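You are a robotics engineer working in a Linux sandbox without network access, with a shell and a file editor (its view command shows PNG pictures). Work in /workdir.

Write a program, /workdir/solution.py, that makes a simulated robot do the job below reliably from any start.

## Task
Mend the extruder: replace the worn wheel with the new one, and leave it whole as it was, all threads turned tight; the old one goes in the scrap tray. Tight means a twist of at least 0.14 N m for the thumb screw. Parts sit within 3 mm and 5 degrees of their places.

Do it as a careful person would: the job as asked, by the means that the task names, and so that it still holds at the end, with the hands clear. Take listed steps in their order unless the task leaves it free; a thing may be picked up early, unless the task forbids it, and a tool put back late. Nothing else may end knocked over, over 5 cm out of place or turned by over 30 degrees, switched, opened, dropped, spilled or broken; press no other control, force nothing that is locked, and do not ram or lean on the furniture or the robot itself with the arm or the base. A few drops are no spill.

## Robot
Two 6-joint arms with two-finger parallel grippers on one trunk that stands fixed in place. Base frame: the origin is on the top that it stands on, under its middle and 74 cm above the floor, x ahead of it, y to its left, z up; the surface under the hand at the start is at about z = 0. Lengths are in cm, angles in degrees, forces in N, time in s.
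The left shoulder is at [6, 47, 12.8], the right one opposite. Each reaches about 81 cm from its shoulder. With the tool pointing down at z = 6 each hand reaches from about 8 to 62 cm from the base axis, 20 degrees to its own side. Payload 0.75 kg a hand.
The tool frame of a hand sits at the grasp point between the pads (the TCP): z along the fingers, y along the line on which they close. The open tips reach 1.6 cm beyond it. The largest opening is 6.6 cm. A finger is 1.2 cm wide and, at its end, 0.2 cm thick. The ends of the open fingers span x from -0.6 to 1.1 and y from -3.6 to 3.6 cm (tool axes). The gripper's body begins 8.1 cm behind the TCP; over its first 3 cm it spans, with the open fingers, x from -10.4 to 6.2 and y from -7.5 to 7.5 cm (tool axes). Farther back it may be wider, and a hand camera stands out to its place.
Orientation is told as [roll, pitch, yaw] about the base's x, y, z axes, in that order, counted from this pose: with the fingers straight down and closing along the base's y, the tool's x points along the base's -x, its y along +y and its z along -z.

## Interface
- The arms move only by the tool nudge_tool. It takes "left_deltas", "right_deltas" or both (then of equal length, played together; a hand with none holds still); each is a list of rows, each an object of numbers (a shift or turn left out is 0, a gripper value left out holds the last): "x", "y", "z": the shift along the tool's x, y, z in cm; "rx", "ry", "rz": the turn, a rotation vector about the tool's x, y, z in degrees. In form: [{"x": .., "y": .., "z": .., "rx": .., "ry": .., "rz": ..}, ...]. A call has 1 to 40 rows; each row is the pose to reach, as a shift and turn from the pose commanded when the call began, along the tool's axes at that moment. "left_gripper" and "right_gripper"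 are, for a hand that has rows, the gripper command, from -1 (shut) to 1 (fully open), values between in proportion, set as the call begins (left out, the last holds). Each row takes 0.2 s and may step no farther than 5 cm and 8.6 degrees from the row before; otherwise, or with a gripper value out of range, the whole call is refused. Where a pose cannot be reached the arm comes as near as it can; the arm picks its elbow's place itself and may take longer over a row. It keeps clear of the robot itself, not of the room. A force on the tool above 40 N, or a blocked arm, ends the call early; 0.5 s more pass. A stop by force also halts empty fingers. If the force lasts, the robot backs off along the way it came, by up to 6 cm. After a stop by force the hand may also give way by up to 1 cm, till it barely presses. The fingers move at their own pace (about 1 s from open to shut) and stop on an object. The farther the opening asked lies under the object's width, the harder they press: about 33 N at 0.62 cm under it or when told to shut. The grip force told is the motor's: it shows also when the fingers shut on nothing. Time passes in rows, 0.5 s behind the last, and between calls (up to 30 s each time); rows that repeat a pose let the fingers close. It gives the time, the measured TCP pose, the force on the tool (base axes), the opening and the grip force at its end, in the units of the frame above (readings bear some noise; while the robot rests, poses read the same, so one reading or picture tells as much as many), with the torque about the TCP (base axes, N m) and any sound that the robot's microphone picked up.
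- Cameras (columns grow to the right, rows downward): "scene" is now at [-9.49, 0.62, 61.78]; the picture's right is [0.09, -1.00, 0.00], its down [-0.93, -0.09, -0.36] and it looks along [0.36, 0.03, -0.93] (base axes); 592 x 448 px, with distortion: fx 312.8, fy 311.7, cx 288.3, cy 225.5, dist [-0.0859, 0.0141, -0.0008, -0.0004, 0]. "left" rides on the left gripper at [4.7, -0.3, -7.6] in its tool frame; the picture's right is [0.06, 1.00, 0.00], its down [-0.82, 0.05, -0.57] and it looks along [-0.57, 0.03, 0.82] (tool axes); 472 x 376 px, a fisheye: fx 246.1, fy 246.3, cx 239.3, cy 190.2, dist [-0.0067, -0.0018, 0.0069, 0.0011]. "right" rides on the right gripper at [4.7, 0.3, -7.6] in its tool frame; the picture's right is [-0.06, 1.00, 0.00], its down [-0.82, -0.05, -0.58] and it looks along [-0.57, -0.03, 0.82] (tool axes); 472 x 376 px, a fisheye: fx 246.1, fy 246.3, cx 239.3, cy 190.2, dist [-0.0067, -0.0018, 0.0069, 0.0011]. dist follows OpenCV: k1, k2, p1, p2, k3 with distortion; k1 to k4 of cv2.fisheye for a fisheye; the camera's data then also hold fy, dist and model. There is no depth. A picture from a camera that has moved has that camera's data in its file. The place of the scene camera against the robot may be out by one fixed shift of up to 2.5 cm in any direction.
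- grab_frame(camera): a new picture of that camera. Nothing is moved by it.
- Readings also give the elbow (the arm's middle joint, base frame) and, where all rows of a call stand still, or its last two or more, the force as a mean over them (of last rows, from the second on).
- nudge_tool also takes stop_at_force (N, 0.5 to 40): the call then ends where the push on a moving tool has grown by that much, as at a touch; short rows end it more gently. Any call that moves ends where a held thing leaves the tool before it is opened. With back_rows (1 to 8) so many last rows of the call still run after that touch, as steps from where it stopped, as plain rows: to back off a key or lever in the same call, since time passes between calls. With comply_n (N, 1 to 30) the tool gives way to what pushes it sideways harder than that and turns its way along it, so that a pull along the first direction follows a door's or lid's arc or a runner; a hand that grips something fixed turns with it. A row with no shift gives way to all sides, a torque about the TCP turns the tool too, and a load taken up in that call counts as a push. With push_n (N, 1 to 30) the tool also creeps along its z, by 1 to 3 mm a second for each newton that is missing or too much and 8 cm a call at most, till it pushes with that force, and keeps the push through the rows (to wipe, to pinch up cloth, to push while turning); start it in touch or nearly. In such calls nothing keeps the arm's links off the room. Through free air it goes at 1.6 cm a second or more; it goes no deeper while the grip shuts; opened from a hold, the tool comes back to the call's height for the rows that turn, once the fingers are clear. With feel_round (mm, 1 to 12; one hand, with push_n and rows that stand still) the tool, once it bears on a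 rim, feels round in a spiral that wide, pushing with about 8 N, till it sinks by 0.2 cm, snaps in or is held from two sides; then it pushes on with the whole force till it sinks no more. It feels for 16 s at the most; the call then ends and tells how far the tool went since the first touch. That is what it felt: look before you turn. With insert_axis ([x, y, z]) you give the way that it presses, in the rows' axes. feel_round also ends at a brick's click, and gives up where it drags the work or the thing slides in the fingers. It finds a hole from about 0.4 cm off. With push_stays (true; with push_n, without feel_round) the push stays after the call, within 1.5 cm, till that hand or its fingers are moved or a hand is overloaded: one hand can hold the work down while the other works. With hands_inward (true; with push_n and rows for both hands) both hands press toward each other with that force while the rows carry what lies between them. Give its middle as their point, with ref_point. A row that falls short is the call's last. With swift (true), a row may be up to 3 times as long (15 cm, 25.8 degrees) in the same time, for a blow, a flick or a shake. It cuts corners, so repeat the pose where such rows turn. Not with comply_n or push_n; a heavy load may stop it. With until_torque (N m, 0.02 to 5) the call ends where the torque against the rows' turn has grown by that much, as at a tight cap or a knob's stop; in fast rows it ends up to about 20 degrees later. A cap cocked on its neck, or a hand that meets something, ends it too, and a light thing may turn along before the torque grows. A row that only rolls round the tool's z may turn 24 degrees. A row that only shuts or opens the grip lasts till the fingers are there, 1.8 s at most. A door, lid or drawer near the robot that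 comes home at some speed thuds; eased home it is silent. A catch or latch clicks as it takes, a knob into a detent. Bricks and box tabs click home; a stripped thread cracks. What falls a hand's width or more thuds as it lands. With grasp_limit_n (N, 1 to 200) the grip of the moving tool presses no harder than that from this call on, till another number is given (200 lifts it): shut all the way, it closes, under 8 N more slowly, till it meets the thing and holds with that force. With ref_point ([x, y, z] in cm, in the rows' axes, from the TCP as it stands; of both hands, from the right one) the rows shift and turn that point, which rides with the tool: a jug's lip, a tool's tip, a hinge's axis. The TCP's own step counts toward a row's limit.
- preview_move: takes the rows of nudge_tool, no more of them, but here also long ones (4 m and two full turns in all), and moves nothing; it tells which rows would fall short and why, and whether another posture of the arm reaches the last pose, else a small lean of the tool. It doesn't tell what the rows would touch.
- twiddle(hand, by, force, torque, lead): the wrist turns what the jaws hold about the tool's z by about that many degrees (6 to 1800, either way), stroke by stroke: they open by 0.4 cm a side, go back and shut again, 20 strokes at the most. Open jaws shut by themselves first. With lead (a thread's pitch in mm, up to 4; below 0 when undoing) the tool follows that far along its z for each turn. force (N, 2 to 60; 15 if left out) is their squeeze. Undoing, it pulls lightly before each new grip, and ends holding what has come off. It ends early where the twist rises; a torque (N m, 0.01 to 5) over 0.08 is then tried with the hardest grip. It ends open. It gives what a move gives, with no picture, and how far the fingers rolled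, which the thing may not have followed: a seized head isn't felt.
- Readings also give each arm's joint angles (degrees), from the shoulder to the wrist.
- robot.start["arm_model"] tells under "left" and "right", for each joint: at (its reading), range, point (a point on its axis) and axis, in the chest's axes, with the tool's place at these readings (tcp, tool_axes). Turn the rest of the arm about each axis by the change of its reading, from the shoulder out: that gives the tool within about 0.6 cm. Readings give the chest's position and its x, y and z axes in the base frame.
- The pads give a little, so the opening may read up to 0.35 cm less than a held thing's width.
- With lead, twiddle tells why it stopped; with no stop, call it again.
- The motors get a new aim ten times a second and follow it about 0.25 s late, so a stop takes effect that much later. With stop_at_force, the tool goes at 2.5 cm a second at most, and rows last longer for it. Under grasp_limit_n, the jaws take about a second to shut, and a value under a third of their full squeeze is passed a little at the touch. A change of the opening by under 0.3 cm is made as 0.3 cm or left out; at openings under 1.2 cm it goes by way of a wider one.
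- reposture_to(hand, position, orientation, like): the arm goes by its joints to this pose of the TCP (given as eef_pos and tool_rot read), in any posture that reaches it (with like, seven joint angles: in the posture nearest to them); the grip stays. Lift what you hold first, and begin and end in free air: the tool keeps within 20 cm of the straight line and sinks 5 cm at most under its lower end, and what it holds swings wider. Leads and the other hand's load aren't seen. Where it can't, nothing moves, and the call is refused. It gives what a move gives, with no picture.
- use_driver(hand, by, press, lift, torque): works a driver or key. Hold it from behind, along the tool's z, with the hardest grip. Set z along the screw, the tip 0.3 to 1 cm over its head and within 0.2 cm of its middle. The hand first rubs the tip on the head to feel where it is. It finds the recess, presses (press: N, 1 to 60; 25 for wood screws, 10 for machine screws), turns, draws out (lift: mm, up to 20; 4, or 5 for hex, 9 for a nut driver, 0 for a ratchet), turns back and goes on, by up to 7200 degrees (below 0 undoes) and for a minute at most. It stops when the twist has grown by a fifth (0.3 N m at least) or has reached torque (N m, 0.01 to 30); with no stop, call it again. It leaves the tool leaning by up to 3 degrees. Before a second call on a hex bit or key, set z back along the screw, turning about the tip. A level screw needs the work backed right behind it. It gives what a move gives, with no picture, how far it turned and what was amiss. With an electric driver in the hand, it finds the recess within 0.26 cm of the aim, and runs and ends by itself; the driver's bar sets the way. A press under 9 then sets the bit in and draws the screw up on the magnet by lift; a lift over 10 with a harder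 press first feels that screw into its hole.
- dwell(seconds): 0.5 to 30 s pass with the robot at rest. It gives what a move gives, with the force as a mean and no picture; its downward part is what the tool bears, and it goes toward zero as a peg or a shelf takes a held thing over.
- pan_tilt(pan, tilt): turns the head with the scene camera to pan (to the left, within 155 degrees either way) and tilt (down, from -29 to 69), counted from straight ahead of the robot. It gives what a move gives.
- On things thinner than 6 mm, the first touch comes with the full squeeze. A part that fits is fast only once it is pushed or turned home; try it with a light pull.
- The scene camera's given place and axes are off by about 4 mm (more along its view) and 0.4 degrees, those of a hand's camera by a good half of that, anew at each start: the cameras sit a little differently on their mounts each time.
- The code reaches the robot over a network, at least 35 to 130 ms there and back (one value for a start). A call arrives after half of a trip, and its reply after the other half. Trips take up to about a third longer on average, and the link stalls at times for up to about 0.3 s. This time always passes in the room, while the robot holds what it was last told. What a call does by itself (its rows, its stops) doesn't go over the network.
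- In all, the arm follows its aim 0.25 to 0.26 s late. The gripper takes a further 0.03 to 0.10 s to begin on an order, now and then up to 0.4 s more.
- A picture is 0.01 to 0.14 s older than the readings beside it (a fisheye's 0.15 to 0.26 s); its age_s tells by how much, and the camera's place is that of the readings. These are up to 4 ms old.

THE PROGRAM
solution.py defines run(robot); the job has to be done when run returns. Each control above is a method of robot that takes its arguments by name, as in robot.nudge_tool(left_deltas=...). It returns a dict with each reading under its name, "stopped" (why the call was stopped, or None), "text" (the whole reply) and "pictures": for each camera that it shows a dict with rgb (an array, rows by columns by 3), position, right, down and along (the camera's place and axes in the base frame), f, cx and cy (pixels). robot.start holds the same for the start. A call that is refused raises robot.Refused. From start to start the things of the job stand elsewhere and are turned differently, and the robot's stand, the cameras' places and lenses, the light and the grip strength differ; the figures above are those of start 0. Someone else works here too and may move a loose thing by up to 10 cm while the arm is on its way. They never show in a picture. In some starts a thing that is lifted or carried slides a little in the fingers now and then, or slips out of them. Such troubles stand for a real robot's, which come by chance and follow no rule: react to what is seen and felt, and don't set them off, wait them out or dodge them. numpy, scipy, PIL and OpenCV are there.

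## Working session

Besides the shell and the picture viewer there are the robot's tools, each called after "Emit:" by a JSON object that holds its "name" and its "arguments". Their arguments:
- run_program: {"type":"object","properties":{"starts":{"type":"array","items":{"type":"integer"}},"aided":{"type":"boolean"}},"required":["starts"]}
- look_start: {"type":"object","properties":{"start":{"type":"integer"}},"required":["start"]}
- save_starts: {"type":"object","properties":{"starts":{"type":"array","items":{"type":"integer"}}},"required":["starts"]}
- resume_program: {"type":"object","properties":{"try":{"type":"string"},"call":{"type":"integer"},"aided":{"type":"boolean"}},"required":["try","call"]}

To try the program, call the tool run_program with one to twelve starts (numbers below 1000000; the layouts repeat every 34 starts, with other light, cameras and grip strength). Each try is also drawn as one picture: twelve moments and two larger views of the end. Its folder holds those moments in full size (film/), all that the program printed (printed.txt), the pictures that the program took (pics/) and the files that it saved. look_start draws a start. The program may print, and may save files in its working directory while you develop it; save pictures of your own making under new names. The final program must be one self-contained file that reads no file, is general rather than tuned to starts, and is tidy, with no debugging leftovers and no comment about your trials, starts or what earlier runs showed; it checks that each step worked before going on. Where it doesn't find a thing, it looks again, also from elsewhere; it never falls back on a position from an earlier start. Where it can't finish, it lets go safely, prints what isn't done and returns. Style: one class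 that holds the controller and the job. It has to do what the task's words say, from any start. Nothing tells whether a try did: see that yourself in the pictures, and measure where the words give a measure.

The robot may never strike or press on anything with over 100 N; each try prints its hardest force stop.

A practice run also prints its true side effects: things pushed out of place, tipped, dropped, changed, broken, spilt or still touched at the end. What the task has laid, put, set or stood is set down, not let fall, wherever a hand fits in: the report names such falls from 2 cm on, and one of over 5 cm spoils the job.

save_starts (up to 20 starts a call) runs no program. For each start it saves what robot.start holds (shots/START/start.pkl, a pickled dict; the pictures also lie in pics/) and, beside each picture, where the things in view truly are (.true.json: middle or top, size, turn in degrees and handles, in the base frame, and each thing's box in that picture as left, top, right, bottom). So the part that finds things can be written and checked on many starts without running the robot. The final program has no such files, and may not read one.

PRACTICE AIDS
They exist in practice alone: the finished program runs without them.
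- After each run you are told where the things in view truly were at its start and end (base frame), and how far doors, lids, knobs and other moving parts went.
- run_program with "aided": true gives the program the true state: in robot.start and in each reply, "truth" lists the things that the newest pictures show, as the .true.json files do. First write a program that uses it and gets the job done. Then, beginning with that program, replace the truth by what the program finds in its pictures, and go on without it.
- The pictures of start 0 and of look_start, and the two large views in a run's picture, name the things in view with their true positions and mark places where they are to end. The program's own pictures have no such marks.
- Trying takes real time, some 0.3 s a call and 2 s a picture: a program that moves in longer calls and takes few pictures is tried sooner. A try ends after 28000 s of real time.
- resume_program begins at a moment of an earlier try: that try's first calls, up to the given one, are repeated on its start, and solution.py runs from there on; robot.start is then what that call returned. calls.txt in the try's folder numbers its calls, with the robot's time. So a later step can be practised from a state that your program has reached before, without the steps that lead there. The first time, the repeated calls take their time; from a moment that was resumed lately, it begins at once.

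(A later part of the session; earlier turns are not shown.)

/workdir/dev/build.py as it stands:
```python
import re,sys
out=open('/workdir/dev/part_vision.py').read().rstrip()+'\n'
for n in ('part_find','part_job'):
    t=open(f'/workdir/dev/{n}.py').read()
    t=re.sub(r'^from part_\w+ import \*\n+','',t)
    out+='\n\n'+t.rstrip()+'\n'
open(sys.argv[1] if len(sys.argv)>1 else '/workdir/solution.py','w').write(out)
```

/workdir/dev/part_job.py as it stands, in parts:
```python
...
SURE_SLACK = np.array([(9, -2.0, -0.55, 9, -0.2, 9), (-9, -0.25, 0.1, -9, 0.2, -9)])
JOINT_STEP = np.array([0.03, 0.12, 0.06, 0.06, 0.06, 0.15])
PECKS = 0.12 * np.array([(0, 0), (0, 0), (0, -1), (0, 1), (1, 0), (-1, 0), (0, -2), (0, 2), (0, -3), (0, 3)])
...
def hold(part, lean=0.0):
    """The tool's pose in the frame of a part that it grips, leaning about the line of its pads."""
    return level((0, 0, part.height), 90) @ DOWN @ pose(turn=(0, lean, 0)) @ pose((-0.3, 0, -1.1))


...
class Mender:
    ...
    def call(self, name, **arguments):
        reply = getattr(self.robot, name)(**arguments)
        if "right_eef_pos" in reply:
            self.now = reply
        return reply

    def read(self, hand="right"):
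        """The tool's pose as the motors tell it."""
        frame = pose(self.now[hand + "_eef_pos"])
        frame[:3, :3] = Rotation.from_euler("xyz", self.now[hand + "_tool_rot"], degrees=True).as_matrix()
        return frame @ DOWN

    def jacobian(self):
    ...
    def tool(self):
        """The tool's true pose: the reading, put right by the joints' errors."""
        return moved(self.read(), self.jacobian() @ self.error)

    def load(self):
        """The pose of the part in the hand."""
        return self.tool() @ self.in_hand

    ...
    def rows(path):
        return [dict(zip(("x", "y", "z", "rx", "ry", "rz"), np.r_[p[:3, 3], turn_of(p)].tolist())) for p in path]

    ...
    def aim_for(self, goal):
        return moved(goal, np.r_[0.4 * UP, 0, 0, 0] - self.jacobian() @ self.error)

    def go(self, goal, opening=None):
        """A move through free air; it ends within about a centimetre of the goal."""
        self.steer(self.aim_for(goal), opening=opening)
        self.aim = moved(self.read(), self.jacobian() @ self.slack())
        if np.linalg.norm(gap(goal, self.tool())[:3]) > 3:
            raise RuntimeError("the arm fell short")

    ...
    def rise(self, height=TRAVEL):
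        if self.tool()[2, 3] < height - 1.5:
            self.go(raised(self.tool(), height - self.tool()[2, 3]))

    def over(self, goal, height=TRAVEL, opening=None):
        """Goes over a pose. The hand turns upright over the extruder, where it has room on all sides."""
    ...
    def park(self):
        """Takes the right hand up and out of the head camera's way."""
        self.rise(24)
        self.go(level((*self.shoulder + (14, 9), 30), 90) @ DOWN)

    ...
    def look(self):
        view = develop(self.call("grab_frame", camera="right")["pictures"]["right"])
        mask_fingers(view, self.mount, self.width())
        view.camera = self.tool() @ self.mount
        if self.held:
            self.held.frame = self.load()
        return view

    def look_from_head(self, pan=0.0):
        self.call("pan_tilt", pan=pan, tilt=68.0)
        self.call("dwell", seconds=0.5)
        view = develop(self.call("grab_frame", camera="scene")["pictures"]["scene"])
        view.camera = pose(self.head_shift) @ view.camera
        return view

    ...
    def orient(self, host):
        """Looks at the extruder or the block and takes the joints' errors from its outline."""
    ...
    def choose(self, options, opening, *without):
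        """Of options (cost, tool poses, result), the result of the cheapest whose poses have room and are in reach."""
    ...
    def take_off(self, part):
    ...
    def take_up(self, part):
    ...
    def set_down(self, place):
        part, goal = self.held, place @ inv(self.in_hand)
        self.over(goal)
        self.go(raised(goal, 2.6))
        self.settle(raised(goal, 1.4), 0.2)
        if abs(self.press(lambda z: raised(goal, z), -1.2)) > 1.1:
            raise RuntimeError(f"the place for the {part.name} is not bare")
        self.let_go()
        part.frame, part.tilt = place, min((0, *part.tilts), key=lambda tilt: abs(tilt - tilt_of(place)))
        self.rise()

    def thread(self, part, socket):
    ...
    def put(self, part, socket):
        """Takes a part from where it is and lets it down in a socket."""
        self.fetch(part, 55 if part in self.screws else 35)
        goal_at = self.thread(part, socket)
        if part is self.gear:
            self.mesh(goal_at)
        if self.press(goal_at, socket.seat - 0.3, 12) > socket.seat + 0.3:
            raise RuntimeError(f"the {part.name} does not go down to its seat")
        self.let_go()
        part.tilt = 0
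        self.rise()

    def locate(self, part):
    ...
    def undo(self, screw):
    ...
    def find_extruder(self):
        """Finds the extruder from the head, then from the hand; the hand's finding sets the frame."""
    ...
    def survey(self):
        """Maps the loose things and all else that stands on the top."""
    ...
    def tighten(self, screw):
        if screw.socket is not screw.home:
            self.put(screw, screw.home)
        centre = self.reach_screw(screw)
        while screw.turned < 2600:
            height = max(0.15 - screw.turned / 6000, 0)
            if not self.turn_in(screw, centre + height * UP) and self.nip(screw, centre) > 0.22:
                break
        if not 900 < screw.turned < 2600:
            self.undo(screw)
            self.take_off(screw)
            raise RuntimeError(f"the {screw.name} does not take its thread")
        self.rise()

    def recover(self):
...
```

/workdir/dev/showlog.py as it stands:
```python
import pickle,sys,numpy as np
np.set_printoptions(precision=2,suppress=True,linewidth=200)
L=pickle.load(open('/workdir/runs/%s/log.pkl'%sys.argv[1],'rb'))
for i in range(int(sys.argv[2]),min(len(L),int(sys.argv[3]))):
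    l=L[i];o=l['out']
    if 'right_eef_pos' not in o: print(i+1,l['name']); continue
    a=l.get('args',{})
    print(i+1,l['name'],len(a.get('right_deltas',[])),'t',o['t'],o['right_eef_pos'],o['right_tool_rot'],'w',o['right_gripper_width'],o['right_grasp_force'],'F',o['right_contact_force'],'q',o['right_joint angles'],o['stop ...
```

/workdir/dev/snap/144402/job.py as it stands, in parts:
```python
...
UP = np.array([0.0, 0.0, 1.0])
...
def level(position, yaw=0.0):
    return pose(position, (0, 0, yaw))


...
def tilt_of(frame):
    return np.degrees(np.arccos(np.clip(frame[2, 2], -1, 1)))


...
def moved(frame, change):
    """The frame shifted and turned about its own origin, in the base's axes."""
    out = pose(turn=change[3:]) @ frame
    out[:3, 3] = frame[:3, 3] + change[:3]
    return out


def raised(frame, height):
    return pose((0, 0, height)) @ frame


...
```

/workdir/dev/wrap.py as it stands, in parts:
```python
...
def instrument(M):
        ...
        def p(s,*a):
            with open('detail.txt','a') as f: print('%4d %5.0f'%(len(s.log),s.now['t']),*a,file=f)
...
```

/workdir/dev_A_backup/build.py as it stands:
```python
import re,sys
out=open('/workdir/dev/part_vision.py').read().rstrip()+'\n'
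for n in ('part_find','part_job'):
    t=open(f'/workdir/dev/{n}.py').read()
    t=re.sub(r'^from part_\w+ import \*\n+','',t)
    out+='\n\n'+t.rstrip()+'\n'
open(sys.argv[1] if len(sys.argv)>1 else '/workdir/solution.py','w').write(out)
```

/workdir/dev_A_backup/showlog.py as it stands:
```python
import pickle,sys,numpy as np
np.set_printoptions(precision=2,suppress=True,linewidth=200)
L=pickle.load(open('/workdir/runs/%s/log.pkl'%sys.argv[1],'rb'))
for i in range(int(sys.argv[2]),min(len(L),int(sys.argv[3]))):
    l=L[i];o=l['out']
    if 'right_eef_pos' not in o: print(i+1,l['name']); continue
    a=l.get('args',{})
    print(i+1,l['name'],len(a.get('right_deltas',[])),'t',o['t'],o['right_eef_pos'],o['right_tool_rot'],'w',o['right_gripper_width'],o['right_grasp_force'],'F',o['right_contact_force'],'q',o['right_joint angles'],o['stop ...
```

View /workdir/runs/032_start33/film.png

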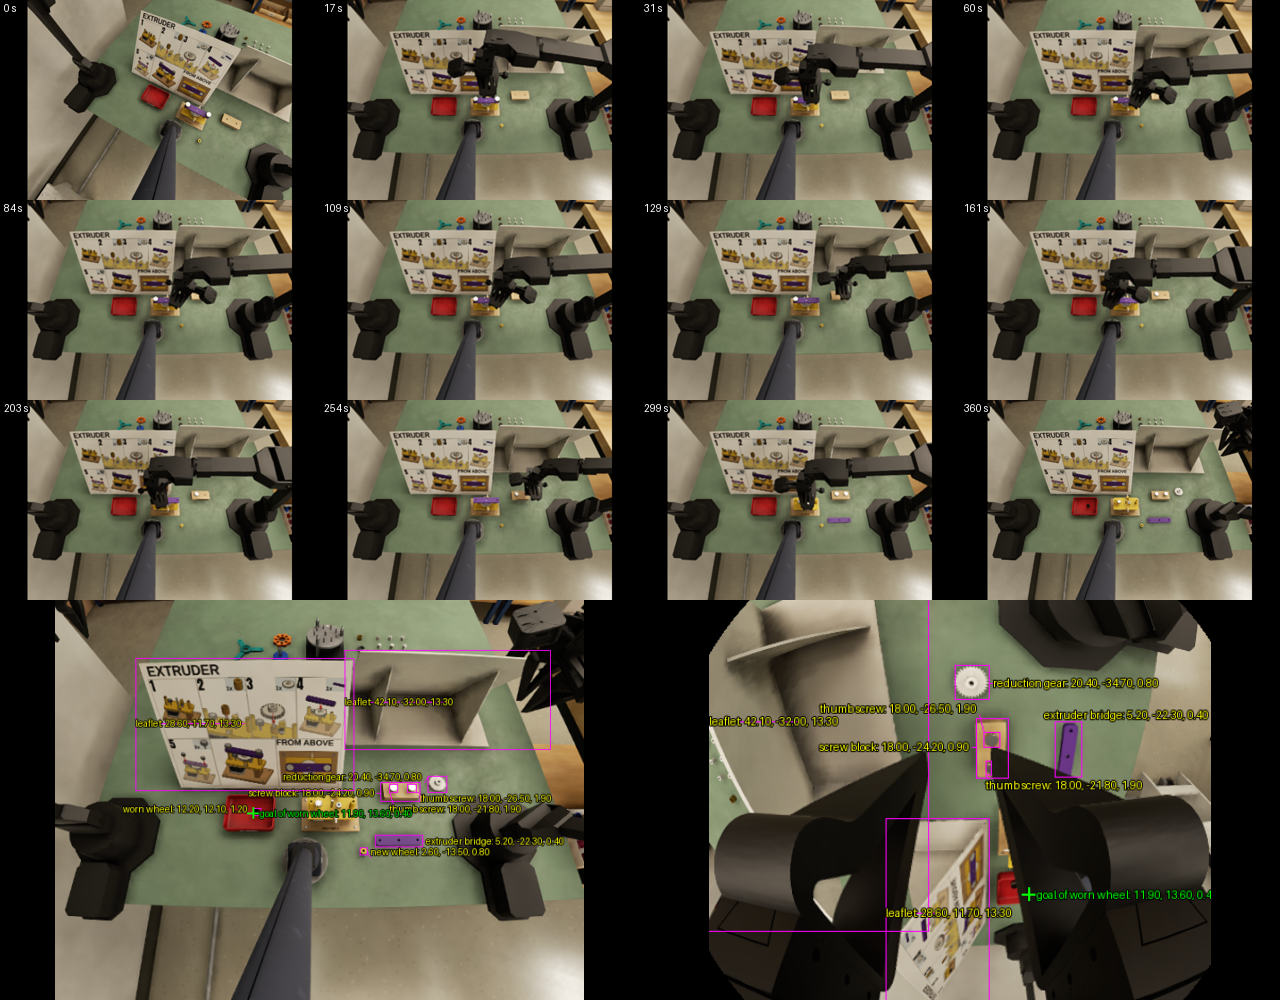

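```bash
cd /workdir && python3 dev/showlog.py 032_start33 250 272 | cut -c1-250; python3 - <<'E'
import pickle
L=pickle.load(open('/workdir/runs/032_start33/log.pkl','rb'))
print(L[266]['out']['text']); print(L[266]['args'])
E
```

```text
251 nudge_tool 2 t 335.2 [11.96, -4.9, 14.48] [-3.9, 1.5, 90.9] w 1.34 33.0 F [-1.0, -1.9, -1.9] q [83.8, 14.9, 0.0, 86.4, -4.1, 79.8, -6.4] 
252 preview
253 nudge_tool 2 t 336.3 [11.99, -4.93, 14.48] [-3.8, 1.6, 91.0] w 1.34 33.5 F [0.2, 5.7, 0.9] q [83.8, 14.8, 0.0, 86.5, -4.1, 79.9, -6.6] 
254 nudge_tool 7 t 338.3 [12.0, -5.16, 14.18] [-4.1, -1.4, 45.2] w 1.34 32.9 F [0.6, 4.8, 0.2] q [83.8, 14.8, 0.0, 87.1, -4.2, 79.6, 39.4] 
255 nudge_tool 7 t 340.4 [11.87, 12.21, 14.91] [-4.1, -31.9, 47.0] w 1.34 33.3 F [0.9, -7.9, -1.5] q [92.5, 36.4, 0.0, 56.7, -27.2, 68.7, 52.6] 
256 grab_frame
257 nudge_tool 2 t 341.4 [10.87, 12.43, 15.15] [-3.3, -32.3, 46.7] w 1.34 32.7 F [0.8, -6.6, -1.4] q [93.6, 36.5, 0.0, 56.1, -27.4, 68.9, 53.7] 
258 nudge_tool 5 t 343.0 [10.84, 12.5, 5.62] [-2.6, -32.9, 46.0] w 1.34 32.7 F [0.2, 1.0, 2.2] q [93.7, 40.4, 0.0, 68.0, -32.0, 54.7, 63.3] 
259 nudge_tool 3 t 344.1 [10.62, 12.6, 3.9] [-2.1, -33.2, 47.3] w 1.34 32.5 F [-0.9, 1.1, 1.9] q [93.6, 41.1, 0.0, 70.1, -32.8, 50.9, 63.9] 
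260 nudge_tool 2 t 345.1 [10.73, 12.54, 3.57] [-1.9, -32.7, 47.1] w 1.34 33.0 F [-1.1, -1.6, 1.3] q [93.4, 41.4, 0.0, 70.1, -32.2, 50.8, 63.6] 
261 nudge_tool 2 t 346.0 [10.8, 12.54, 3.15] [-2.3, -32.9, 47.5] w 1.34 32.7 F [-0.5, 1.3, 1.4] q [93.4, 41.7, 0.0, 70.4, -32.8, 50.3, 63.9] 
262 nudge_tool 2 t 347.0 [10.62, 12.52, 2.83] [-2.1, -32.8, 47.2] w 1.34 33.4 F [0.0, 2.2, 2.5] q [93.6, 42.0, 0.0, 70.6, -32.9, 50.0, 64.6] 
263 nudge_tool 2 t 347.9 [10.58, 12.57, 2.65] [-2.0, -32.8, 47.2] w 1.34 33.2 F [0.0, -1.3, 5.2] q [93.6, 42.1, 0.0, 70.6, -33.0, 49.8, 64.7] 
264 nudge_tool 2 t 348.9 [10.53, 12.66, 2.66] [-1.7, -32.9, 47.5] w 1.34 33.3 F [-0.2, -2.7, 5.5] q [93.5, 42.2, 0.0, 70.6, -32.9, 49.3, 64.4] 
265 nudge_tool 2 t 349.8 [10.53, 12.69, 2.66] [-1.5, -33.1, 47.1] w 1.34 33.4 F [0.3, 1.0, 7.4] q [93.6, 42.2, 0.0, 70.7, -33.1, 49.2, 65.0] 
266 nudge_tool 1 t 350.8 [10.55, 12.5, 1.98] [-1.9, -32.6, 46.8] w 2.43 0.5 F [0.0, 0.7, 3.8] q [93.6, 42.7, 0.0, 71.0, -33.2, 49.2, 65.6] 
267 nudge_tool 6 t 352.5 [10.66, 12.51, 12.78] [-4.8, -30.2, 48.4] w 2.43 0.0 F [0.4, -0.8, -2.5] q [93.5, 38.5, 0.0, 56.4, -26.4, 68.4, 52.6] 
268 nudge_tool 2 t 353.5 [10.71, 12.33, 14.9] [-5.8, -29.4, 49.1] w 2.43 0.1 F [-0.3, -6.5, -1.2] q [93.4, 38.6, 0.0, 52.0, -25.5, 73.3, 49.7] 
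269 nudge_tool 4 t 355.7 [10.83, 12.1, 23.94] [-6.0, -29.3, 49.3] w 2.43 0.1 F [0.6, -4.6, -1.2] q [93.3, 45.5, 0.0, 21.7, -24.5, 94.7, 39.5] 
270 nudge_tool 19 t 360.0 [21.8, -37.02, 30.13] [-3.1, -0.4, 88.1] w 2.43 0.0 F [1.7, 1.7, 0.9] q [34.0, -32.3, 0.0, 105.4, -1.6, 104.1, -54.6] 
t: 352.5
left_eef_pos: [39.71, 47.06, 30.89]
left_tool_rot: [0.2, 0.5, 0.0]
left_contact_force: [-0.3, 0.7, 0.4]
left_torque: [0.01, 0.02, 0.0]
left_gripper_width: 6.59
left_grasp_force: 0.0
left_joint angles: [0.0, -2.0, 0.0, 76.8, -0.2, 105.7, -0.1]
left_elbow: [10.91, 47.0, 42.99]
right_eef_pos: [10.66, 12.51, 12.78]
right_tool_rot: [-4.8, -30.2, 48.4]
right_contact_force: [0.4, -0.8, -2.5]
right_torque: [0.15, -0.03, 0.05]
right_gripper_width: 2.43
right_grasp_force: 0.0
right_joint angles: [93.5, 38.5, 0.0, 56.4, -26.4, 68.4, 52.6]
right_elbow: [4.59, -23.69, 32.61]
right joints allow a turn about the tool's z of: [120.0, -220.0]
chest position: [-0.02, -0.0, 12.8]
chest axes: [[1.0, 0.0, 0.0], [0.0, 1.0, 0.0], [0.0, 0.0, 1.0]]
head pan, tilt: [0.0, 68.0]
{'right_deltas': [{'x': -1.5455484615004718, 'y': -0.07417340843626326, 'z': -2.377720980507694, 'rx': -0.012121544719512134, 'ry': -0.0433970702158259, 'rz': 0.04381632934653094}, {'x': -3.0910969230009435, 'y': -0.14834681687252652, 'z': -4.755441961015388, 'rx': -0.02427625930362283, 'ry': -0.08678487552780492, 'rz': 0.08763264515122704}, {'x': -4.636645384501415, 'y': -0.22252022530878976, 'z': -7.133162941523081, 'rx': -0.036464140218320465, 'ry': -0.13016340326486298, 'rz': 0.13144893387224532}, {'x': -6.182193846001887, 'y': -0.29669363374505303, 'z': -9.510883922030777, 'rx': -0.04868518392959937, 'ry': -0.1735326407559077, 'rz': 0.17526518196772667}, {'x': -7.727742307502359, 'y': -0.3708670421813163, 'z': -11.88860490253847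, 'rx': -0.060939386903457675, 'ry': -0.21689257532982092, 'rz': 0.2190813758957879}, {'x': -7.727742307502359, 'y': -0.3708670421813163, 'z': -11.88860490253847, 'rx': -0.060939386903457675, 'ry': -0.21689257532982092, 'rz': 0.2190813758957879}]}
```

```bash
cd /workdir && python3 - <<'E'
s=open('dev/part_job.py').read()
s=s.replace("return moved(goal, np.r_[0.4 * UP, 0, 0, 0] - self.jacobian() @ self.error)","return moved(goal, self.jacobian() @ (SAG - self.error))")
s=s.replace("JOINT_STEP =","SAG = np.array([0, -0.9, -0.2, 0, 0, 0])\nJOINT_STEP =")
s=s.replace("[:3]) > 3:\n            raise RuntimeError(\"the arm fell short\")","[:3]) > 4:\n            raise RuntimeError(\"the arm fell short\")")
s=s.replace("abs(tilt - tilt_of(place)))\n        self.rise()\n","abs(tilt - tilt_of(place)))\n")
s=s.replace("        part.tilt = 0\n        self.rise()\n","        part.tilt = 0\n")
s=s.replace("does not take its thread\")\n        self.rise()\n","does not take its thread\")\n")
open('dev/part_job.py','w').write(s)
E
mkdir -p dev/snap/drop && python3 dev/build.py dev/snap/drop/job.py && cp dev/wrap.py dev/snap/drop/
cat > solution.py <<'E'
import sys,pickle; sys.path.insert(0,'/workdir/dev/snap/drop')
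import job
import wrap as W
from job import *
def run(robot):
    D=W.instrument(job); d=D(robot); d.log=[]
    rng=np.random.default_rng(int(abs(robot.start['right_eef_pos'][1])*100))
    def drop(goal,lo=0.0):
        part=d.held; d.rise(); a=d.tool(); f=rng.uniform(lo,1)
        g=a.copy(); g[:2,3]+=(np.array(goal)-a[:2,3])*f*0.8; d.go(g)
        g[:2,3]+=(np.array(goal)-a[:2,3])*0.2
        d.held=None; part.frame=None
        path=d.path(d.aim_for(g),0.7)
        d.call('nudge_tool',right_deltas=d.rows(path+path[-1:]*2),right_gripper=0.2); d.aim=d.aim@path[-1]
        d.p('DROP',part.name,g[:3,3]); print('drop',part.name,(g[:2,3]-(np.array(goal)-a[:2,3])*0.15).round(1),end='; ')
    try:
        d.find_extruder(); d.survey(); d.orient(d.extruder)
        for s in d.screws:
            d.undo(s); d.take_off(s); drop((18,-24),0.1)
        d.take_off(d.bridge); drop((4,-20) if rng.random()<.5 else (22,-6),0.3)
        d.take_off(d.gear); drop((4,-20) if rng.random()<.5 else (22,-10),0.2)
        d.take_off(d.worn); drop((12,12),0.2)
        try: d.take_up(d.wheel); drop((12,-6))
        except RuntimeError as e: print(e)
        d.rise(); d.over(d.extruder.frame@hold(d.bridge),22,3.0); d.orient(d.extruder); T=list(d.tr)
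        d.park(); d.look_from_head(); T=list(d.tr)+[t for t in T if not any(t['name']==u['name'] and t.get('centre')==u.get('centre') for u in d.tr)]
        print()
        d.over(d.extruder.frame@hold(d.bridge),16); d.orient(d.extruder)
        for t in T:
            part={'thumb screw':d.screws[0],'new wheel':d.wheel,'worn wheel':d.worn,'reduction gear':d.gear}.get(t['name'])
            if t['name']=='extruder bridge' or part: print(t['name'],t['centre'],t['yaw'],t['tilt'],end='; ')
            if not part or t['centre'][2]>2.5 or part is d.gear and t['tilt']<10: continue
            at=d.extruder.frame@level((t['centre'][0]-12,t['centre'][1]+6,0))
            try:
                for lean,heights in ((0,(16,7,5)),(40,(7,4))):
                    opts=[(abs(y)/30+rng.random()*3,[at@level(0,y)@raised(hold(d.wheel,lean),1.5)],y) for y in range(-180,180,30)]
                    y=d.choose(opts,3.8); g=at@level(0,y)@hold(d.wheel,lean)
                    d.over(g,opening=3.6)
                    for h in heights:
                        if h<16: d.go(raised(g,h-g[2,3]))
                        d.look(); d.log[-1]['target']=(t,lean,h)
            except RuntimeError as e: print(e,end='; ')
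        d.park()
    finally: pickle.dump(d.log,open('log.pkl','wb'))
E
```

```text
(no output)
```

Emit:
{"name": "run_program", "arguments": {"starts": [2,4,5,8,9,10,13,16,17,19,21,26], "aided": true}}

```text
start 2: the program ran to its end; ended at 393 s after 306 calls; force stops 0; side effects: ex worn was dropped, not set down; picture: runs/033_start2/film.png
truly, at the start (base frame, cm): new wheel middle [5.2, -17.0, 0.8], turned -164.0 degrees; reduction gear middle [12.0, -6.0, 7.8], turned -90.0 degrees; extruder bridge middle [12.0, -6.0, 9.1], turned -90.0 degrees; thumb screw middle [12.0, -1.4, 9.6], turned -90.0 degrees; thumb screw middle [12.0, -10.6, 9.6], turned -90.0 degrees; scrap top [12.0, 14.0, 0.4], turned -90.0 degrees; leaflet middle [42.1, -32.0, 13.3], turned 90.0 degrees; screw block middle [18.0, -24.0, 0.9], turned -90.0 degrees; leaflet middle [42.1, 14.6, 13.3], turned -83.0 degrees
truly, at the end (base frame, cm): new wheel middle [5.2, -18.9, 0.7], turned -102.0 degrees; reduction gear middle [7.9, -13.9, 1.6], turned -118.0 degrees; extruder bridge middle [1.5, -12.3, 0.4], turned -31.0 degrees; thumb screw middle [21.5, -19.2, 1.0], turned -104.0 degrees; thumb screw middle [15.1, -18.3, 1.3], turned 43.0 degrees; worn wheel middle [24.4, 16.4, 0.7], turned -21.0 degrees; scrap top [12.0, 14.0, 0.4], turned -90.0 degrees; screw block middle [18.0, -24.4, 0.9], turned -91.0 degrees; leaflet middle [42.1, -32.0, 13.3], turned 90.0 degrees; leaflet middle [42.1, 14.6, 13.3], turned -83.0 degrees
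drop right screw [ 16.  -18.9]; drop left screw [ 15.8 -14.6]; drop bridge [  9.1 -11.7]; drop gear [  6.1 -16.7]; drop worn wheel [12.5 -0.2]; drop new wheel [  7.6 -13.6]; 
new wheel [5.2, -18.9, 0.7] -102.0 90; reduction gear [7.9, -13.9, 1.6] -118.0 0; extruder bridge [1.5, -12.3, 0.4] -31.0 0; thumb screw [15.4, -13.4, 1.3] 25.0 0; thumb screw [15.1, -18.3, 1.3] 43.0 0; worn wheel [24.4, 16.4, 0.7] -21.0 90; the hand has no way there;

start 4: the program ran to its end; ended at 404 s after 288 calls; force stops 0; side effects: ex worn was dropped, not set down; picture: runs/033_start4/film.png
truly, at the start (base frame, cm): new wheel middle [3.3, -20.0, 0.8], turned -137.0 degrees; reduction gear middle [12.0, -6.0, 7.8], turned -90.0 degrees; extruder bridge middle [12.0, -6.0, 9.1], turned -90.0 degrees; thumb screw middle [12.0, -1.4, 9.6], turned -90.0 degrees; thumb screw middle [12.0, -10.6, 9.6], turned -90.0 degrees; scrap top [12.0, 14.0, 0.4], turned -90.0 degrees; leaflet middle [42.1, -32.0, 13.3], turned 90.0 degrees; screw block middle [18.0, -24.0, 0.9], turned -90.0 degrees; leaflet middle [33.7, 19.1, 13.3], turned -85.0 degrees; thumb nut middle [64.0, -34.5, 0.7], turned 90.0 degrees
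truly, at the end (base frame, cm): new wheel middle [1.7, -23.9, 0.8], turned -122.0 degrees; reduction gear middle [-0.2, -15.7, 0.8], turned 162.0 degrees; extruder bridge middle [31.5, -6.5, 0.4], turned 1.0 degrees; thumb screw middle [13.4, -15.6, 0.8], turned 57.0 degrees; thumb screw middle [30.8, -20.2, 1.0], turned -6.0 degrees; worn wheel middle [3.2, -5.8, 0.7], turned -13.0 degrees; scrap top [12.0, 14.0, 0.4], turned -90.0 degrees; screw block middle [18.0, -24.0, 0.9], turned -90.0 degrees; leaflet middle [43.0, -32.1, 13.3], turned 88.0 degrees; leaflet middle [33.7, 19.1, 13.3], turned -85.0 degrees
drop right screw [ 14.1 -15.9]; drop left screw [ 15.9 -16.4]; drop bridge [15.8 -5.9]; drop gear [ 9.3 -9.9]; drop worn wheel [11.5 -1.2]; drop new wheel [  6.  -14.9]; 
new wheel [6.0, -16.1, 0.8] -121.0 0; reduction gear [-0.2, -15.7, 0.8] 162.0 180; extruder bridge [31.5, -6.5, 0.4] 1.0 180; thumb screw [13.4, -15.6, 0.8] 57.0 63; thumb screw [30.8, -20.2, 1.0] -6.0 90; worn wheel [3.2, -5.8, 0.7] -13.0 90; the hand has no way there;

start 5: the program ran to its end; ended at 389 s after 283 calls; force stops 0; side effects: ex wheel on the floor; ex worn was dropped, not set down; picture: runs/033_start5/film.png
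truly, at the start (base frame, cm): new wheel middle [6.1, -15.6, 0.8], turned 112.0 degrees; reduction gear middle [12.0, -6.0, 7.8], turned -90.0 degrees; extruder bridge middle [12.0, -6.0, 9.1], turned -90.0 degrees; thumb screw middle [12.0, -1.4, 9.6], turned -90.0 degrees; thumb screw middle [12.0, -10.6, 9.6], turned -90.0 degrees; scrap top [12.0, 14.0, 0.4], turned -90.0 degrees; leaflet middle [42.1, -32.0, 13.3], turned 90.0 degrees; screw block middle [18.0, -24.0, 0.9], turned -90.0 degrees; leaflet middle [36.1, 22.9, 13.3], turned -74.0 degrees; thumb nut middle [64.0, -29.5, 0.7], turned 90.0 degrees
truly, at the end (base frame, cm): reduction gear middle [19.2, -1.8, 0.8], turned 108.0 degrees; extruder bridge middle [9.9, -18.9, 0.4], turned 46.0 degrees; thumb screw middle [14.6, -9.7, 6.7], turned 45.0 degrees; thumb screw middle [15.2, -17.6, 1.3], turned 32.0 degrees; worn wheel middle [11.5, 18.0, 1.1], turned 5.0 degrees; scrap top [12.0, 14.0, 0.4], turned -90.0 degrees; leaflet middle [36.1, 22.9, 13.3], turned -74.0 degrees; leaflet middle [42.1, -32.0, 13.3], turned 90.0 degrees; screw block middle [18.0, -24.0, 0.9], turned -90.0 degrees
drop right screw [ 15.8 -18.3]; drop left screw [ 15.  -10.8]; drop bridge [ 10.2 -10. ]; drop gear [18.3 -8.5]; drop worn wheel [12.1  9.2]; drop new wheel [10.4 -9. ]; 
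reduction gear [19.2, -1.8, 0.8] 108.0 0; extruder bridge [9.9, -18.9, 0.4] 46.0 180; thumb screw [14.6, -9.7, 6.7] 45.0 0; thumb screw [15.2, -17.6, 1.3] 32.0 0; worn wheel [11.5, 18.0, 1.1] 5.0 90; the hand has no way there; new wheel [-10.0, -14.1, -73.3] 139.0 90;

start 8: the program ran to its end; ended at 384 s after 294 calls; force stops 0; side effects: ex worn on the floor; ex gear on the floor; ex worn was dropped, not set down; picture: runs/033_start8/film.png
truly, at the start (base frame, cm): new wheel middle [17.6, 4.0, 0.8], turned 151.0 degrees; reduction gear middle [12.0, -6.0, 7.8], turned -90.0 degrees; extruder bridge middle [12.0, -6.0, 9.1], turned -90.0 degrees; thumb screw middle [12.0, -1.4, 9.6], turned -90.0 degrees; thumb screw middle [12.0, -10.6, 9.6], turned -90.0 degrees; scrap top [12.0, 14.0, 0.4], turned -90.0 degrees; leaflet middle [42.3, -31.9, 13.3], turned 90.0 degrees; leaflet middle [35.8, 25.0, 13.3], turned -92.0 degrees; screw block middle [18.0, -24.0, 0.9], turned -90.0 degrees; scrap tray middle [12.0, 14.0, 1.3], turned -90.0 degrees; thumb nut middle [64.0, -29.5, 0.7], turned 90.0 degrees; thumb nut middle [64.0, -34.5, 0.7], turned 90.0 degrees; output flange middle [67.5, 9.0, 2.3], turned 90.0 degrees; thick ball bearing middle [66.5, -18.5, 0.4], turned 90.0 degrees; ring roller middle [69.5, -29.5, 0.7], turned 90.0 degrees; ring roller middle [69.5, -34.0, 0.7], turned 90.0 degrees
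truly, at the end (base frame, cm): new wheel middle [24.6, 25.8, 0.7], turned -136.0 degrees; extruder bridge middle [19.4, -6.0, 0.4], turned -100.0 degrees; thumb screw middle [14.7, -12.8, 2.1], turned 46.0 degrees; thumb screw middle [11.0, -30.8, 1.0], turned -54.0 degrees; scrap top [12.0, 14.0, 0.4], turned -90.0 degrees; screw block middle [18.0, -24.0, 0.9], turned -90.0 degrees; leaflet middle [42.3, -31.9, 13.3], turned 90.0 degrees; leaflet middle [35.8, 25.0, 13.3], turned -92.0 degrees
drop right screw [ 17.1 -21.5]; drop left screw [ 15.8 -14.1]; drop bridge [19.3 -6. ]; drop gear [  8.9 -12.4]; drop worn wheel [12.7 -1.5]; drop new wheel [14.2 -2.9]; 
new wheel [24.6, 25.8, 0.7] -136.0 90; the hand has no way there; extruder bridge [19.4, -6.0, 0.4] -100.0 0; thumb screw [14.7, -12.8, 2.1] 46.0 0; thumb screw [11.0, -30.8, 1.0] -54.0 90; reduction gear [-45.1, -11.8, -73.2] -79.0 0;

start 9: the program crashed; ended at 248 s after 167 calls; force stops 0; side effects: none; picture: runs/033_start9/film.png
truly, at the start (base frame, cm): new wheel middle [-0.2, -11.3, 0.8], turned -153.0 degrees; reduction gear middle [12.0, -6.0, 7.8], turned -90.0 degrees; extruder bridge middle [12.0, -6.0, 9.1], turned -90.0 degrees; thumb screw middle [12.0, -1.4, 9.6], turned -90.0 degrees; thumb screw middle [12.0, -10.6, 9.6], turned -90.0 degrees; scrap top [12.0, 14.0, 0.4], turned -90.0 degrees; leaflet middle [42.1, -32.0, 13.3], turned 90.0 degrees; screw block middle [18.0, -24.0, 0.9], turned -90.0 degrees; leaflet middle [31.7, 24.0, 13.3], turned -88.0 degrees; thumb nut middle [64.0, -29.5, 0.7], turned 90.0 degrees; thumb nut middle [64.0, -34.5, 0.7], turned 90.0 degrees
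truly, at the end (base frame, cm): new wheel middle [-0.2, -11.3, 0.8], turned -153.0 degrees; reduction gear middle [12.0, -6.0, 7.8], turned -90.0 degrees; extruder bridge middle [21.2, -6.0, 0.4], turned -99.0 degrees; thumb screw middle [44.1, -3.8, 1.3], turned 170.0 degrees; thumb screw middle [8.8, -17.3, 1.0], turned 32.0 degrees; scrap top [12.0, 14.0, 0.4], turned -90.0 degrees; screw block middle [18.0, -24.0, 0.9], turned -90.0 degrees; scrap tray middle [12.0, 14.0, 1.3], turned -90.0 degrees; leaflet middle [31.7, 24.0, 13.3], turned -88.0 degrees; leaflet middle [42.1, -32.0, 13.3], turned 90.0 degrees
drop right screw [ 14.2 -15. ]; drop left screw [13.8 -7.1]; Traceback (most recent call last):
  File "<frozen runpy>", line 203, in _run_module_as_main
  File "<frozen runpy>", line 88, in _run_code
  File "solution.py", line 20, in run
    d.take_off(d.bridge); drop((4,-20) if rng.random()<.5 else (22,-6),0.3)
    ~~~~~~~~~~^^^^^^^^^^
  File "/workdir/dev/snap/drop/job.py", line 834, in take_off
    self.close_on(part)
    ~~~~~~~~~~~~~^^^^^^
  File "/workdir/dev/snap/drop/wrap.py", line 63, in close_on
    try: super().close_on(part)
         ~~~~~~~~~~~~~~~~^^^^^^
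  File "/workdir/dev/snap/drop/job.py", line 800, in close_on
    raise RuntimeError(f"the fingers missed the {part.name}")
RuntimeError: the fingers missed the bridge

start 10: the program crashed; ended at 99 s after 57 calls; force stops 0; side effects: none; picture: runs/033_start10/film.png
truly, at the start (base frame, cm): new wheel middle [23.3, -10.0, 0.8], turned -116.0 degrees; reduction gear middle [12.0, -6.0, 7.8], turned -90.0 degrees; extruder bridge middle [12.0, -6.0, 9.1], turned -90.0 degrees; thumb screw middle [12.0, -1.4, 9.6], turned -90.0 degrees; thumb screw middle [12.0, -10.6, 9.6], turned -90.0 degrees; scrap top [12.0, 14.0, 0.4], turned -90.0 degrees; leaflet middle [42.1, -32.0, 13.3], turned 90.0 degrees; leaflet middle [40.9, 22.5, 13.3], turned -95.0 degrees; scrap tray middle [12.0, 14.0, 1.3], turned -90.0 degrees; thumb nut middle [64.0, -34.5, 0.7], turned 90.0 degrees; thumb nut middle [64.0, -29.5, 0.7], turned 90.0 degrees; thumb nut middle [64.0, -24.5, 0.7], turned 90.0 degrees; screw block middle [18.0, -24.0, 0.9], turned -90.0 degrees; ring roller middle [69.5, -34.0, 0.7], turned 90.0 degrees; ring roller middle [69.5, -29.5, 0.7], turned 90.0 degrees; ring roller middle [69.5, -25.0, 0.7], turned 90.0 degrees
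truly, at the end (base frame, cm): new wheel middle [23.3, -10.0, 0.8], turned -116.0 degrees; reduction gear middle [12.0, -6.0, 7.8], turned -90.0 degrees; extruder bridge middle [12.0, -6.0, 9.1], turned -90.0 degrees; thumb screw middle [12.0, -1.4, 9.6], turned -90.0 degrees; thumb screw middle [12.0, -10.6, 9.6], turned -90.0 degrees; scrap top [12.0, 14.0, 0.4], turned -90.0 degrees; screw block middle [18.0, -24.0, 0.9], turned -90.0 degrees; leaflet middle [40.9, 22.5, 13.3], turned -95.0 degrees; scrap tray middle [12.0, 14.0, 1.3], turned -90.0 degrees
Traceback (most recent call last):
  File "solution.py", line 17, in run
    d.find_extruder(); d.survey(); d.orient(d.extruder)
                       ~~~~~~~~^^
  File "/workdir/dev/snap/drop/job.py", line 1067, in survey
    self.seek(item)
    ~~~~~~~~~^^^^^^
  File "/workdir/dev/snap/drop/job.py", line 729, in seek
    raise RuntimeError(f"the {item.name} is not to be seen")
RuntimeError: the screw block is not to be seen

start 13: the program ran to its end; ended at 435 s after 313 calls; force stops 0; side effects: ex worn was dropped, not set down; picture: runs/033_start13/film.png
truly, at the start (base frame, cm): new wheel middle [19.5, 5.7, 0.8], turned -22.0 degrees; reduction gear middle [12.0, -6.0, 7.8], turned -90.0 degrees; extruder bridge middle [12.0, -6.0, 9.1], turned -90.0 degrees; thumb screw middle [12.0, -1.4, 9.6], turned -90.0 degrees; thumb screw middle [12.0, -10.6, 9.6], turned -90.0 degrees; scrap top [12.0, 14.0, 0.4], turned -90.0 degrees; leaflet middle [39.2, 14.6, 13.3], turned -91.0 degrees; leaflet middle [42.1, -32.0, 13.3], turned 90.0 degrees; screw block middle [18.0, -24.0, 0.9], turned -90.0 degrees; scrap tray middle [12.0, 14.0, 1.3], turned -90.0 degrees
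truly, at the end (base frame, cm): new wheel middle [16.8, 2.2, 0.8], turned -9.0 degrees; reduction gear middle [6.5, -15.6, 0.8], turned -91.0 degrees; extruder bridge middle [18.7, -6.4, 0.4], turned -89.0 degrees; thumb screw middle [17.0, -13.9, 1.3], turned -101.0 degrees; thumb screw middle [27.5, -18.9, 1.0], turned 1.0 degrees; worn wheel middle [26.5, 3.6, 0.7], turned -132.0 degrees; scrap top [12.0, 14.0, 0.4], turned -90.0 degrees; screw block middle [18.1, -24.4, 0.9], turned -90.0 degrees; leaflet middle [42.1, -32.0, 13.3], turned 90.0 degrees; leaflet middle [39.2, 14.6, 13.3], turned -91.0 degrees
drop right screw [ 15.8 -18.1]; drop left screw [ 16.8 -19.1]; drop bridge [19.6 -5.8]; drop gear [  6.4 -15.9]; drop worn wheel [12.5 -1.5]; drop new wheel [17.2  1.6]; 
new wheel [16.8, 2.2, 0.8] -9.0 0; reduction gear [6.5, -15.6, 0.8] -91.0 0; extruder bridge [18.7, -6.4, 0.4] -89.0 0; thumb screw [17.0, -13.9, 1.3] -101.0 180; thumb screw [27.5, -18.9, 1.0] 1.0 90; worn wheel [26.5, 3.6, 0.7] -132.0 90;

start 16: the program crashed; ended at 99 s after 57 calls; force stops 0; side effects: none; picture: runs/033_start16/film.png
truly, at the start (base frame, cm): new wheel middle [28.3, -1.4, 0.8], turned -118.0 degrees; reduction gear middle [12.0, -6.0, 7.8], turned -90.0 degrees; extruder bridge middle [12.0, -6.0, 9.1], turned -90.0 degrees; thumb screw middle [12.0, -1.4, 9.6], turned -90.0 degrees; thumb screw middle [12.0, -10.6, 9.6], turned -90.0 degrees; scrap top [12.0, 14.0, 0.4], turned -90.0 degrees; leaflet middle [42.1, -32.0, 13.3], turned 90.0 degrees; leaflet middle [35.4, 23.7, 13.3], turned -80.0 degrees; screw block middle [18.0, -24.0, 0.9], turned -90.0 degrees; scrap tray middle [12.0, 14.0, 1.3], turned -90.0 degrees; thumb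 nut middle [64.0, -24.5, 0.7], turned 90.0 degrees; thick ball bearing middle [66.5, -18.5, 0.4], turned 90.0 degrees; ring roller middle [69.5, -29.5, 0.7], turned 90.0 degrees; ring roller middle [69.5, -34.0, 0.7], turned 90.0 degrees
truly, at the end (base frame, cm): new wheel middle [28.3, -1.4, 0.8], turned -118.0 degrees; reduction gear middle [12.0, -6.0, 7.8], turned -90.0 degrees; extruder bridge middle [12.0, -6.0, 9.1], turned -90.0 degrees; thumb screw middle [12.0, -1.4, 9.6], turned -90.0 degrees; thumb screw middle [12.0, -10.6, 9.6], turned -90.0 degrees; scrap top [12.0, 14.0, 0.4], turned -90.0 degrees; screw block middle [18.0, -24.0, 0.9], turned -90.0 degrees; leaflet middle [35.4, 23.7, 13.3], turned -80.0 degrees; scrap tray middle [12.0, 14.0, 1.3], turned -90.0 degrees
Traceback (most recent call last):
  File "solution.py", line 17, in run
    d.find_extruder(); d.survey(); d.orient(d.extruder)
                       ~~~~~~~~^^
  File "/workdir/dev/snap/drop/job.py", line 1067, in survey
    self.seek(item)
    ~~~~~~~~~^^^^^^
  File "/workdir/dev/snap/drop/job.py", line 729, in seek
    raise RuntimeError(f"the {item.name} is not to be seen")
RuntimeError: the screw block is not to be seen

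start 17: the program ran to its end; ended at 386 s after 274 calls; force stops 0; side effects: ex worn was dropped, not set down; picture: runs/033_start17/film.png
truly, at the start (base frame, cm): new wheel middle [8.2, -30.2, 0.8], turned -103.0 degrees; reduction gear middle [12.0, -6.0, 7.8], turned -90.0 degrees; extruder bridge middle [12.0, -6.0, 9.1], turned -90.0 degrees; thumb screw middle [12.0, -1.4, 9.6], turned -90.0 degrees; thumb screw middle [12.0, -10.6, 9.6], turned -90.0 degrees; scrap top [12.0, 14.0, 0.4], turned -90.0 degrees; leaflet middle [42.1, -32.0, 13.3], turned 90.0 degrees; screw block middle [18.0, -24.0, 0.9], turned -90.0 degrees; leaflet middle [35.9, 14.0, 13.3], turned -82.0 degrees
truly, at the end (base frame, cm): new wheel middle [30.6, -19.1, 0.7], turned -94.0 degrees; reduction gear middle [6.4, -16.2, 0.8], turned -89.0 degrees; extruder bridge middle [18.4, -6.1, 0.4], turned -92.0 degrees; thumb screw middle [17.0, -16.2, 1.3], turned 26.0 degrees; thumb screw middle [13.9, -16.2, 1.0], turned 97.0 degrees; worn wheel middle [12.0, 7.0, 0.8], turned -92.0 degrees; scrap top [12.0, 14.0, 0.4], turned -90.0 degrees; screw block middle [18.0, -24.1, 0.9], turned -90.0 degrees; leaflet middle [43.0, -32.0, 13.3], turned 88.0 degrees; leaflet middle [35.9, 14.0, 13.3], turned -82.0 degrees
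drop right screw [ 14.9 -16.9]; drop left screw [ 17.  -20.2]; drop bridge [19.2 -6. ]; drop gear [  5.7 -17. ]; drop worn wheel [12.   7.9]; drop new wheel [ 10.2 -16.3]; 
new wheel [30.6, -19.1, 0.7] -94.0 90; reduction gear [6.4, -16.2, 0.8] -89.0 0; extruder bridge [18.4, -6.1, 0.4] -92.0 0; thumb screw [17.0, -16.2, 1.3] 26.0 180; thumb screw [13.9, -16.2, 1.0] 97.0 90; worn wheel [12.0, 7.0, 0.8] -92.0 0;

start 19: the program ran to its end; ended at 400 s after 278 calls; force stops 0; side effects: ex worn was dropped, not set down; picture: runs/033_start19/film.png
truly, at the start (base frame, cm): new wheel middle [3.3, -20.7, 0.8], turned -49.0 degrees; reduction gear middle [12.0, -6.0, 7.8], turned -90.0 degrees; extruder bridge middle [12.0, -6.0, 9.1], turned -90.0 degrees; thumb screw middle [12.0, -1.4, 9.6], turned -90.0 degrees; thumb screw middle [12.0, -10.6, 9.6], turned -90.0 degrees; scrap top [12.0, 14.0, 0.4], turned -90.0 degrees; leaflet middle [42.1, -32.0, 13.3], turned 90.0 degrees; screw block middle [18.0, -24.0, 0.9], turned -90.0 degrees; leaflet middle [42.6, 20.0, 13.3], turned -86.0 degrees; thumb nut middle [64.0, -34.5, 0.7], turned 90.0 degrees
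truly, at the end (base frame, cm): new wheel middle [25.0, -22.7, 0.7], turned 36.0 degrees; reduction gear middle [17.7, -8.9, 1.6], turned -89.0 degrees; extruder bridge middle [18.9, -6.5, 0.4], turned -103.0 degrees; thumb screw middle [21.1, -11.1, 0.8], turned 36.0 degrees; thumb screw middle [13.5, -19.9, 1.3], turned -49.0 degrees; worn wheel middle [2.7, -6.5, 0.7], turned 148.0 degrees; scrap top [12.0, 14.0, 0.4], turned -90.0 degrees; leaflet middle [42.1, -32.0, 13.3], turned 90.0 degrees; screw block middle [18.0, -24.0, 0.9], turned -90.0 degrees; leaflet middle [42.6, 20.0, 13.3], turned -86.0 degrees
drop right screw [ 15.  -15.9]; drop left screw [ 17.1 -19.9]; drop bridge [19.4 -5.9]; drop gear [19.  -8.6]; drop worn wheel [12.8 -1.5]; drop new wheel [  9.7 -10.3]; 
new wheel [25.0, -22.7, 0.7] 36.0 90; reduction gear [17.7, -8.9, 1.6] -89.0 0; extruder bridge [18.9, -6.5, 0.4] -103.0 0; thumb screw [21.1, -11.1, 0.8] 36.0 63; thumb screw [13.5, -19.9, 1.3] -49.0 180; worn wheel [2.7, -6.5, 0.7] 148.0 90; the hand has no way there;

start 21: the program ran to its end; ended at 386 s after 277 calls; force stops 0; side effects: ex worn was dropped, not set down; picture: runs/033_start21/film.png
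truly, at the start (base frame, cm): new wheel middle [5.4, -19.6, 0.8], turned 56.0 degrees; reduction gear middle [12.0, -6.0, 7.8], turned -90.0 degrees; extruder bridge middle [12.0, -6.0, 9.1], turned -90.0 degrees; thumb screw middle [12.0, -1.4, 9.6], turned -90.0 degrees; thumb screw middle [12.0, -10.6, 9.6], turned -90.0 degrees; scrap top [12.0, 14.0, 0.4], turned -90.0 degrees; leaflet middle [42.1, -32.0, 13.3], turned 90.0 degrees; leaflet middle [35.1, 18.7, 13.3], turned -71.0 degrees; thumb nut middle [64.0, -34.5, 0.7], turned 90.0 degrees; screw block middle [18.0, -24.0, 0.9], turned -90.0 degrees; thumb nut middle [64.0, -29.5, 0.7], turned 90.0 degrees; ring roller middle [69.5, -34.0, 0.7], turned 90.0 degrees; ring roller middle [69.5, -29.5, 0.7], turned 90.0 degrees; ring roller middle [69.5, -25.0, 0.7], turned 90.0 degrees
truly, at the end (base frame, cm): new wheel middle [14.2, -34.3, 0.7], turned -119.0 degrees; reduction gear middle [21.5, -13.0, 0.8], turned 23.0 degrees; extruder bridge middle [17.7, -8.1, 0.8], turned -90.0 degrees; thumb screw middle [5.0, -3.8, 1.3], turned 160.0 degrees; thumb screw middle [-0.3, -20.4, 1.0], turned -85.0 degrees; worn wheel middle [11.2, 2.5, 0.8], turned -89.0 degrees; scrap top [12.0, 14.0, 0.4], turned -90.0 degrees; screw block middle [18.0, -24.0, 0.9], turned -90.0 degrees; leaflet middle [42.1, -32.0, 13.3], turned 90.0 degrees; leaflet middle [35.1, 18.7, 13.3], turned -71.0 degrees
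drop right screw [ 17.3 -21.8]; drop left screw [14.4 -4.5]; drop bridge [16.4 -5.9]; drop gear [17.4 -7.7]; drop worn wheel [12.9  1.8]; drop new wheel [  9.4 -12. ]; 
new wheel [14.2, -34.3, 0.7] -119.0 90; reduction gear [21.5, -13.0, 0.8] 23.0 0; extruder bridge [17.7, -8.1, 0.8] -90.0 20; thumb screw [5.0, -3.8, 1.3] 160.0 180; the hand has no way there; thumb screw [-0.3, -20.4, 1.0] -85.0 90; worn wheel [11.2, 2.5, 0.8] -89.0 0;

start 26: the program crashed; ended at 253 s after 162 calls; force stops 0; side effects: none; picture: runs/033_start26/film.png
truly, at the start (base frame, cm): new wheel middle [24.3, 0.2, 0.8], turned 161.0 degrees; reduction gear middle [12.0, -6.0, 7.8], turned -90.0 degrees; extruder bridge middle [12.0, -6.0, 9.1], turned -90.0 degrees; thumb screw middle [12.0, -1.4, 9.6], turned -90.0 degrees; thumb screw middle [12.0, -10.6, 9.6], turned -90.0 degrees; scrap top [12.0, 14.0, 0.4], turned -90.0 degrees; leaflet middle [42.1, -32.0, 13.3], turned 90.0 degrees; leaflet middle [36.7, 26.3, 13.3], turned -83.0 degrees; screw block middle [18.0, -24.0, 0.9], turned -90.0 degrees; scrap tray middle [12.0, 14.0, 1.3], turned -90.0 degrees; thumb nut middle [64.0, -29.5, 0.7], turned 90.0 degrees; thick ball bearing middle [66.5, -18.5, 0.4], turned 90.0 degrees
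truly, at the end (base frame, cm): new wheel middle [24.3, 0.2, 0.8], turned 161.0 degrees; reduction gear middle [12.0, -6.0, 7.8], turned -90.0 degrees; extruder bridge middle [29.8, -7.3, 0.4], turned -94.0 degrees; thumb screw middle [25.7, -4.1, 1.0], turned 11.0 degrees; thumb screw middle [14.6, -14.9, 1.3], turned 10.0 degrees; scrap top [12.0, 14.0, 0.4], turned -90.0 degrees; screw block middle [18.0, -24.0, 0.9], turned -90.0 degrees; scrap tray middle [12.0, 14.0, 1.3], turned -90.0 degrees; leaflet middle [36.7, 26.3, 13.3], turned -83.0 degrees; leaflet middle [42.1, -32.0, 13.3], turned 90.0 degrees
drop right screw [ 13.7 -15.2]; drop left screw [12.5 -4.8]; Traceback (most recent call last):
  File "<frozen runpy>", line 203, in _run_module_as_main
  File "<frozen runpy>", line 88, in _run_code
  File "solution.py", line 20, in run
    d.take_off(d.bridge); drop((4,-20) if rng.random()<.5 else (22,-6),0.3)
    ~~~~~~~~~~^^^^^^^^^^
  File "/workdir/dev/snap/drop/job.py", line 834, in take_off
    self.close_on(part)
    ~~~~~~~~~~~~~^^^^^^
  File "/workdir/dev/snap/drop/wrap.py", line 63, in close_on
    try: super().close_on(part)
         ~~~~~~~~~~~~~~~~^^^^^^
  File "/workdir/dev/snap/drop/job.py", line 800, in close_on
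    raise RuntimeError(f"the fingers missed the {part.name}")
RuntimeError: the fingers missed the bridge
```

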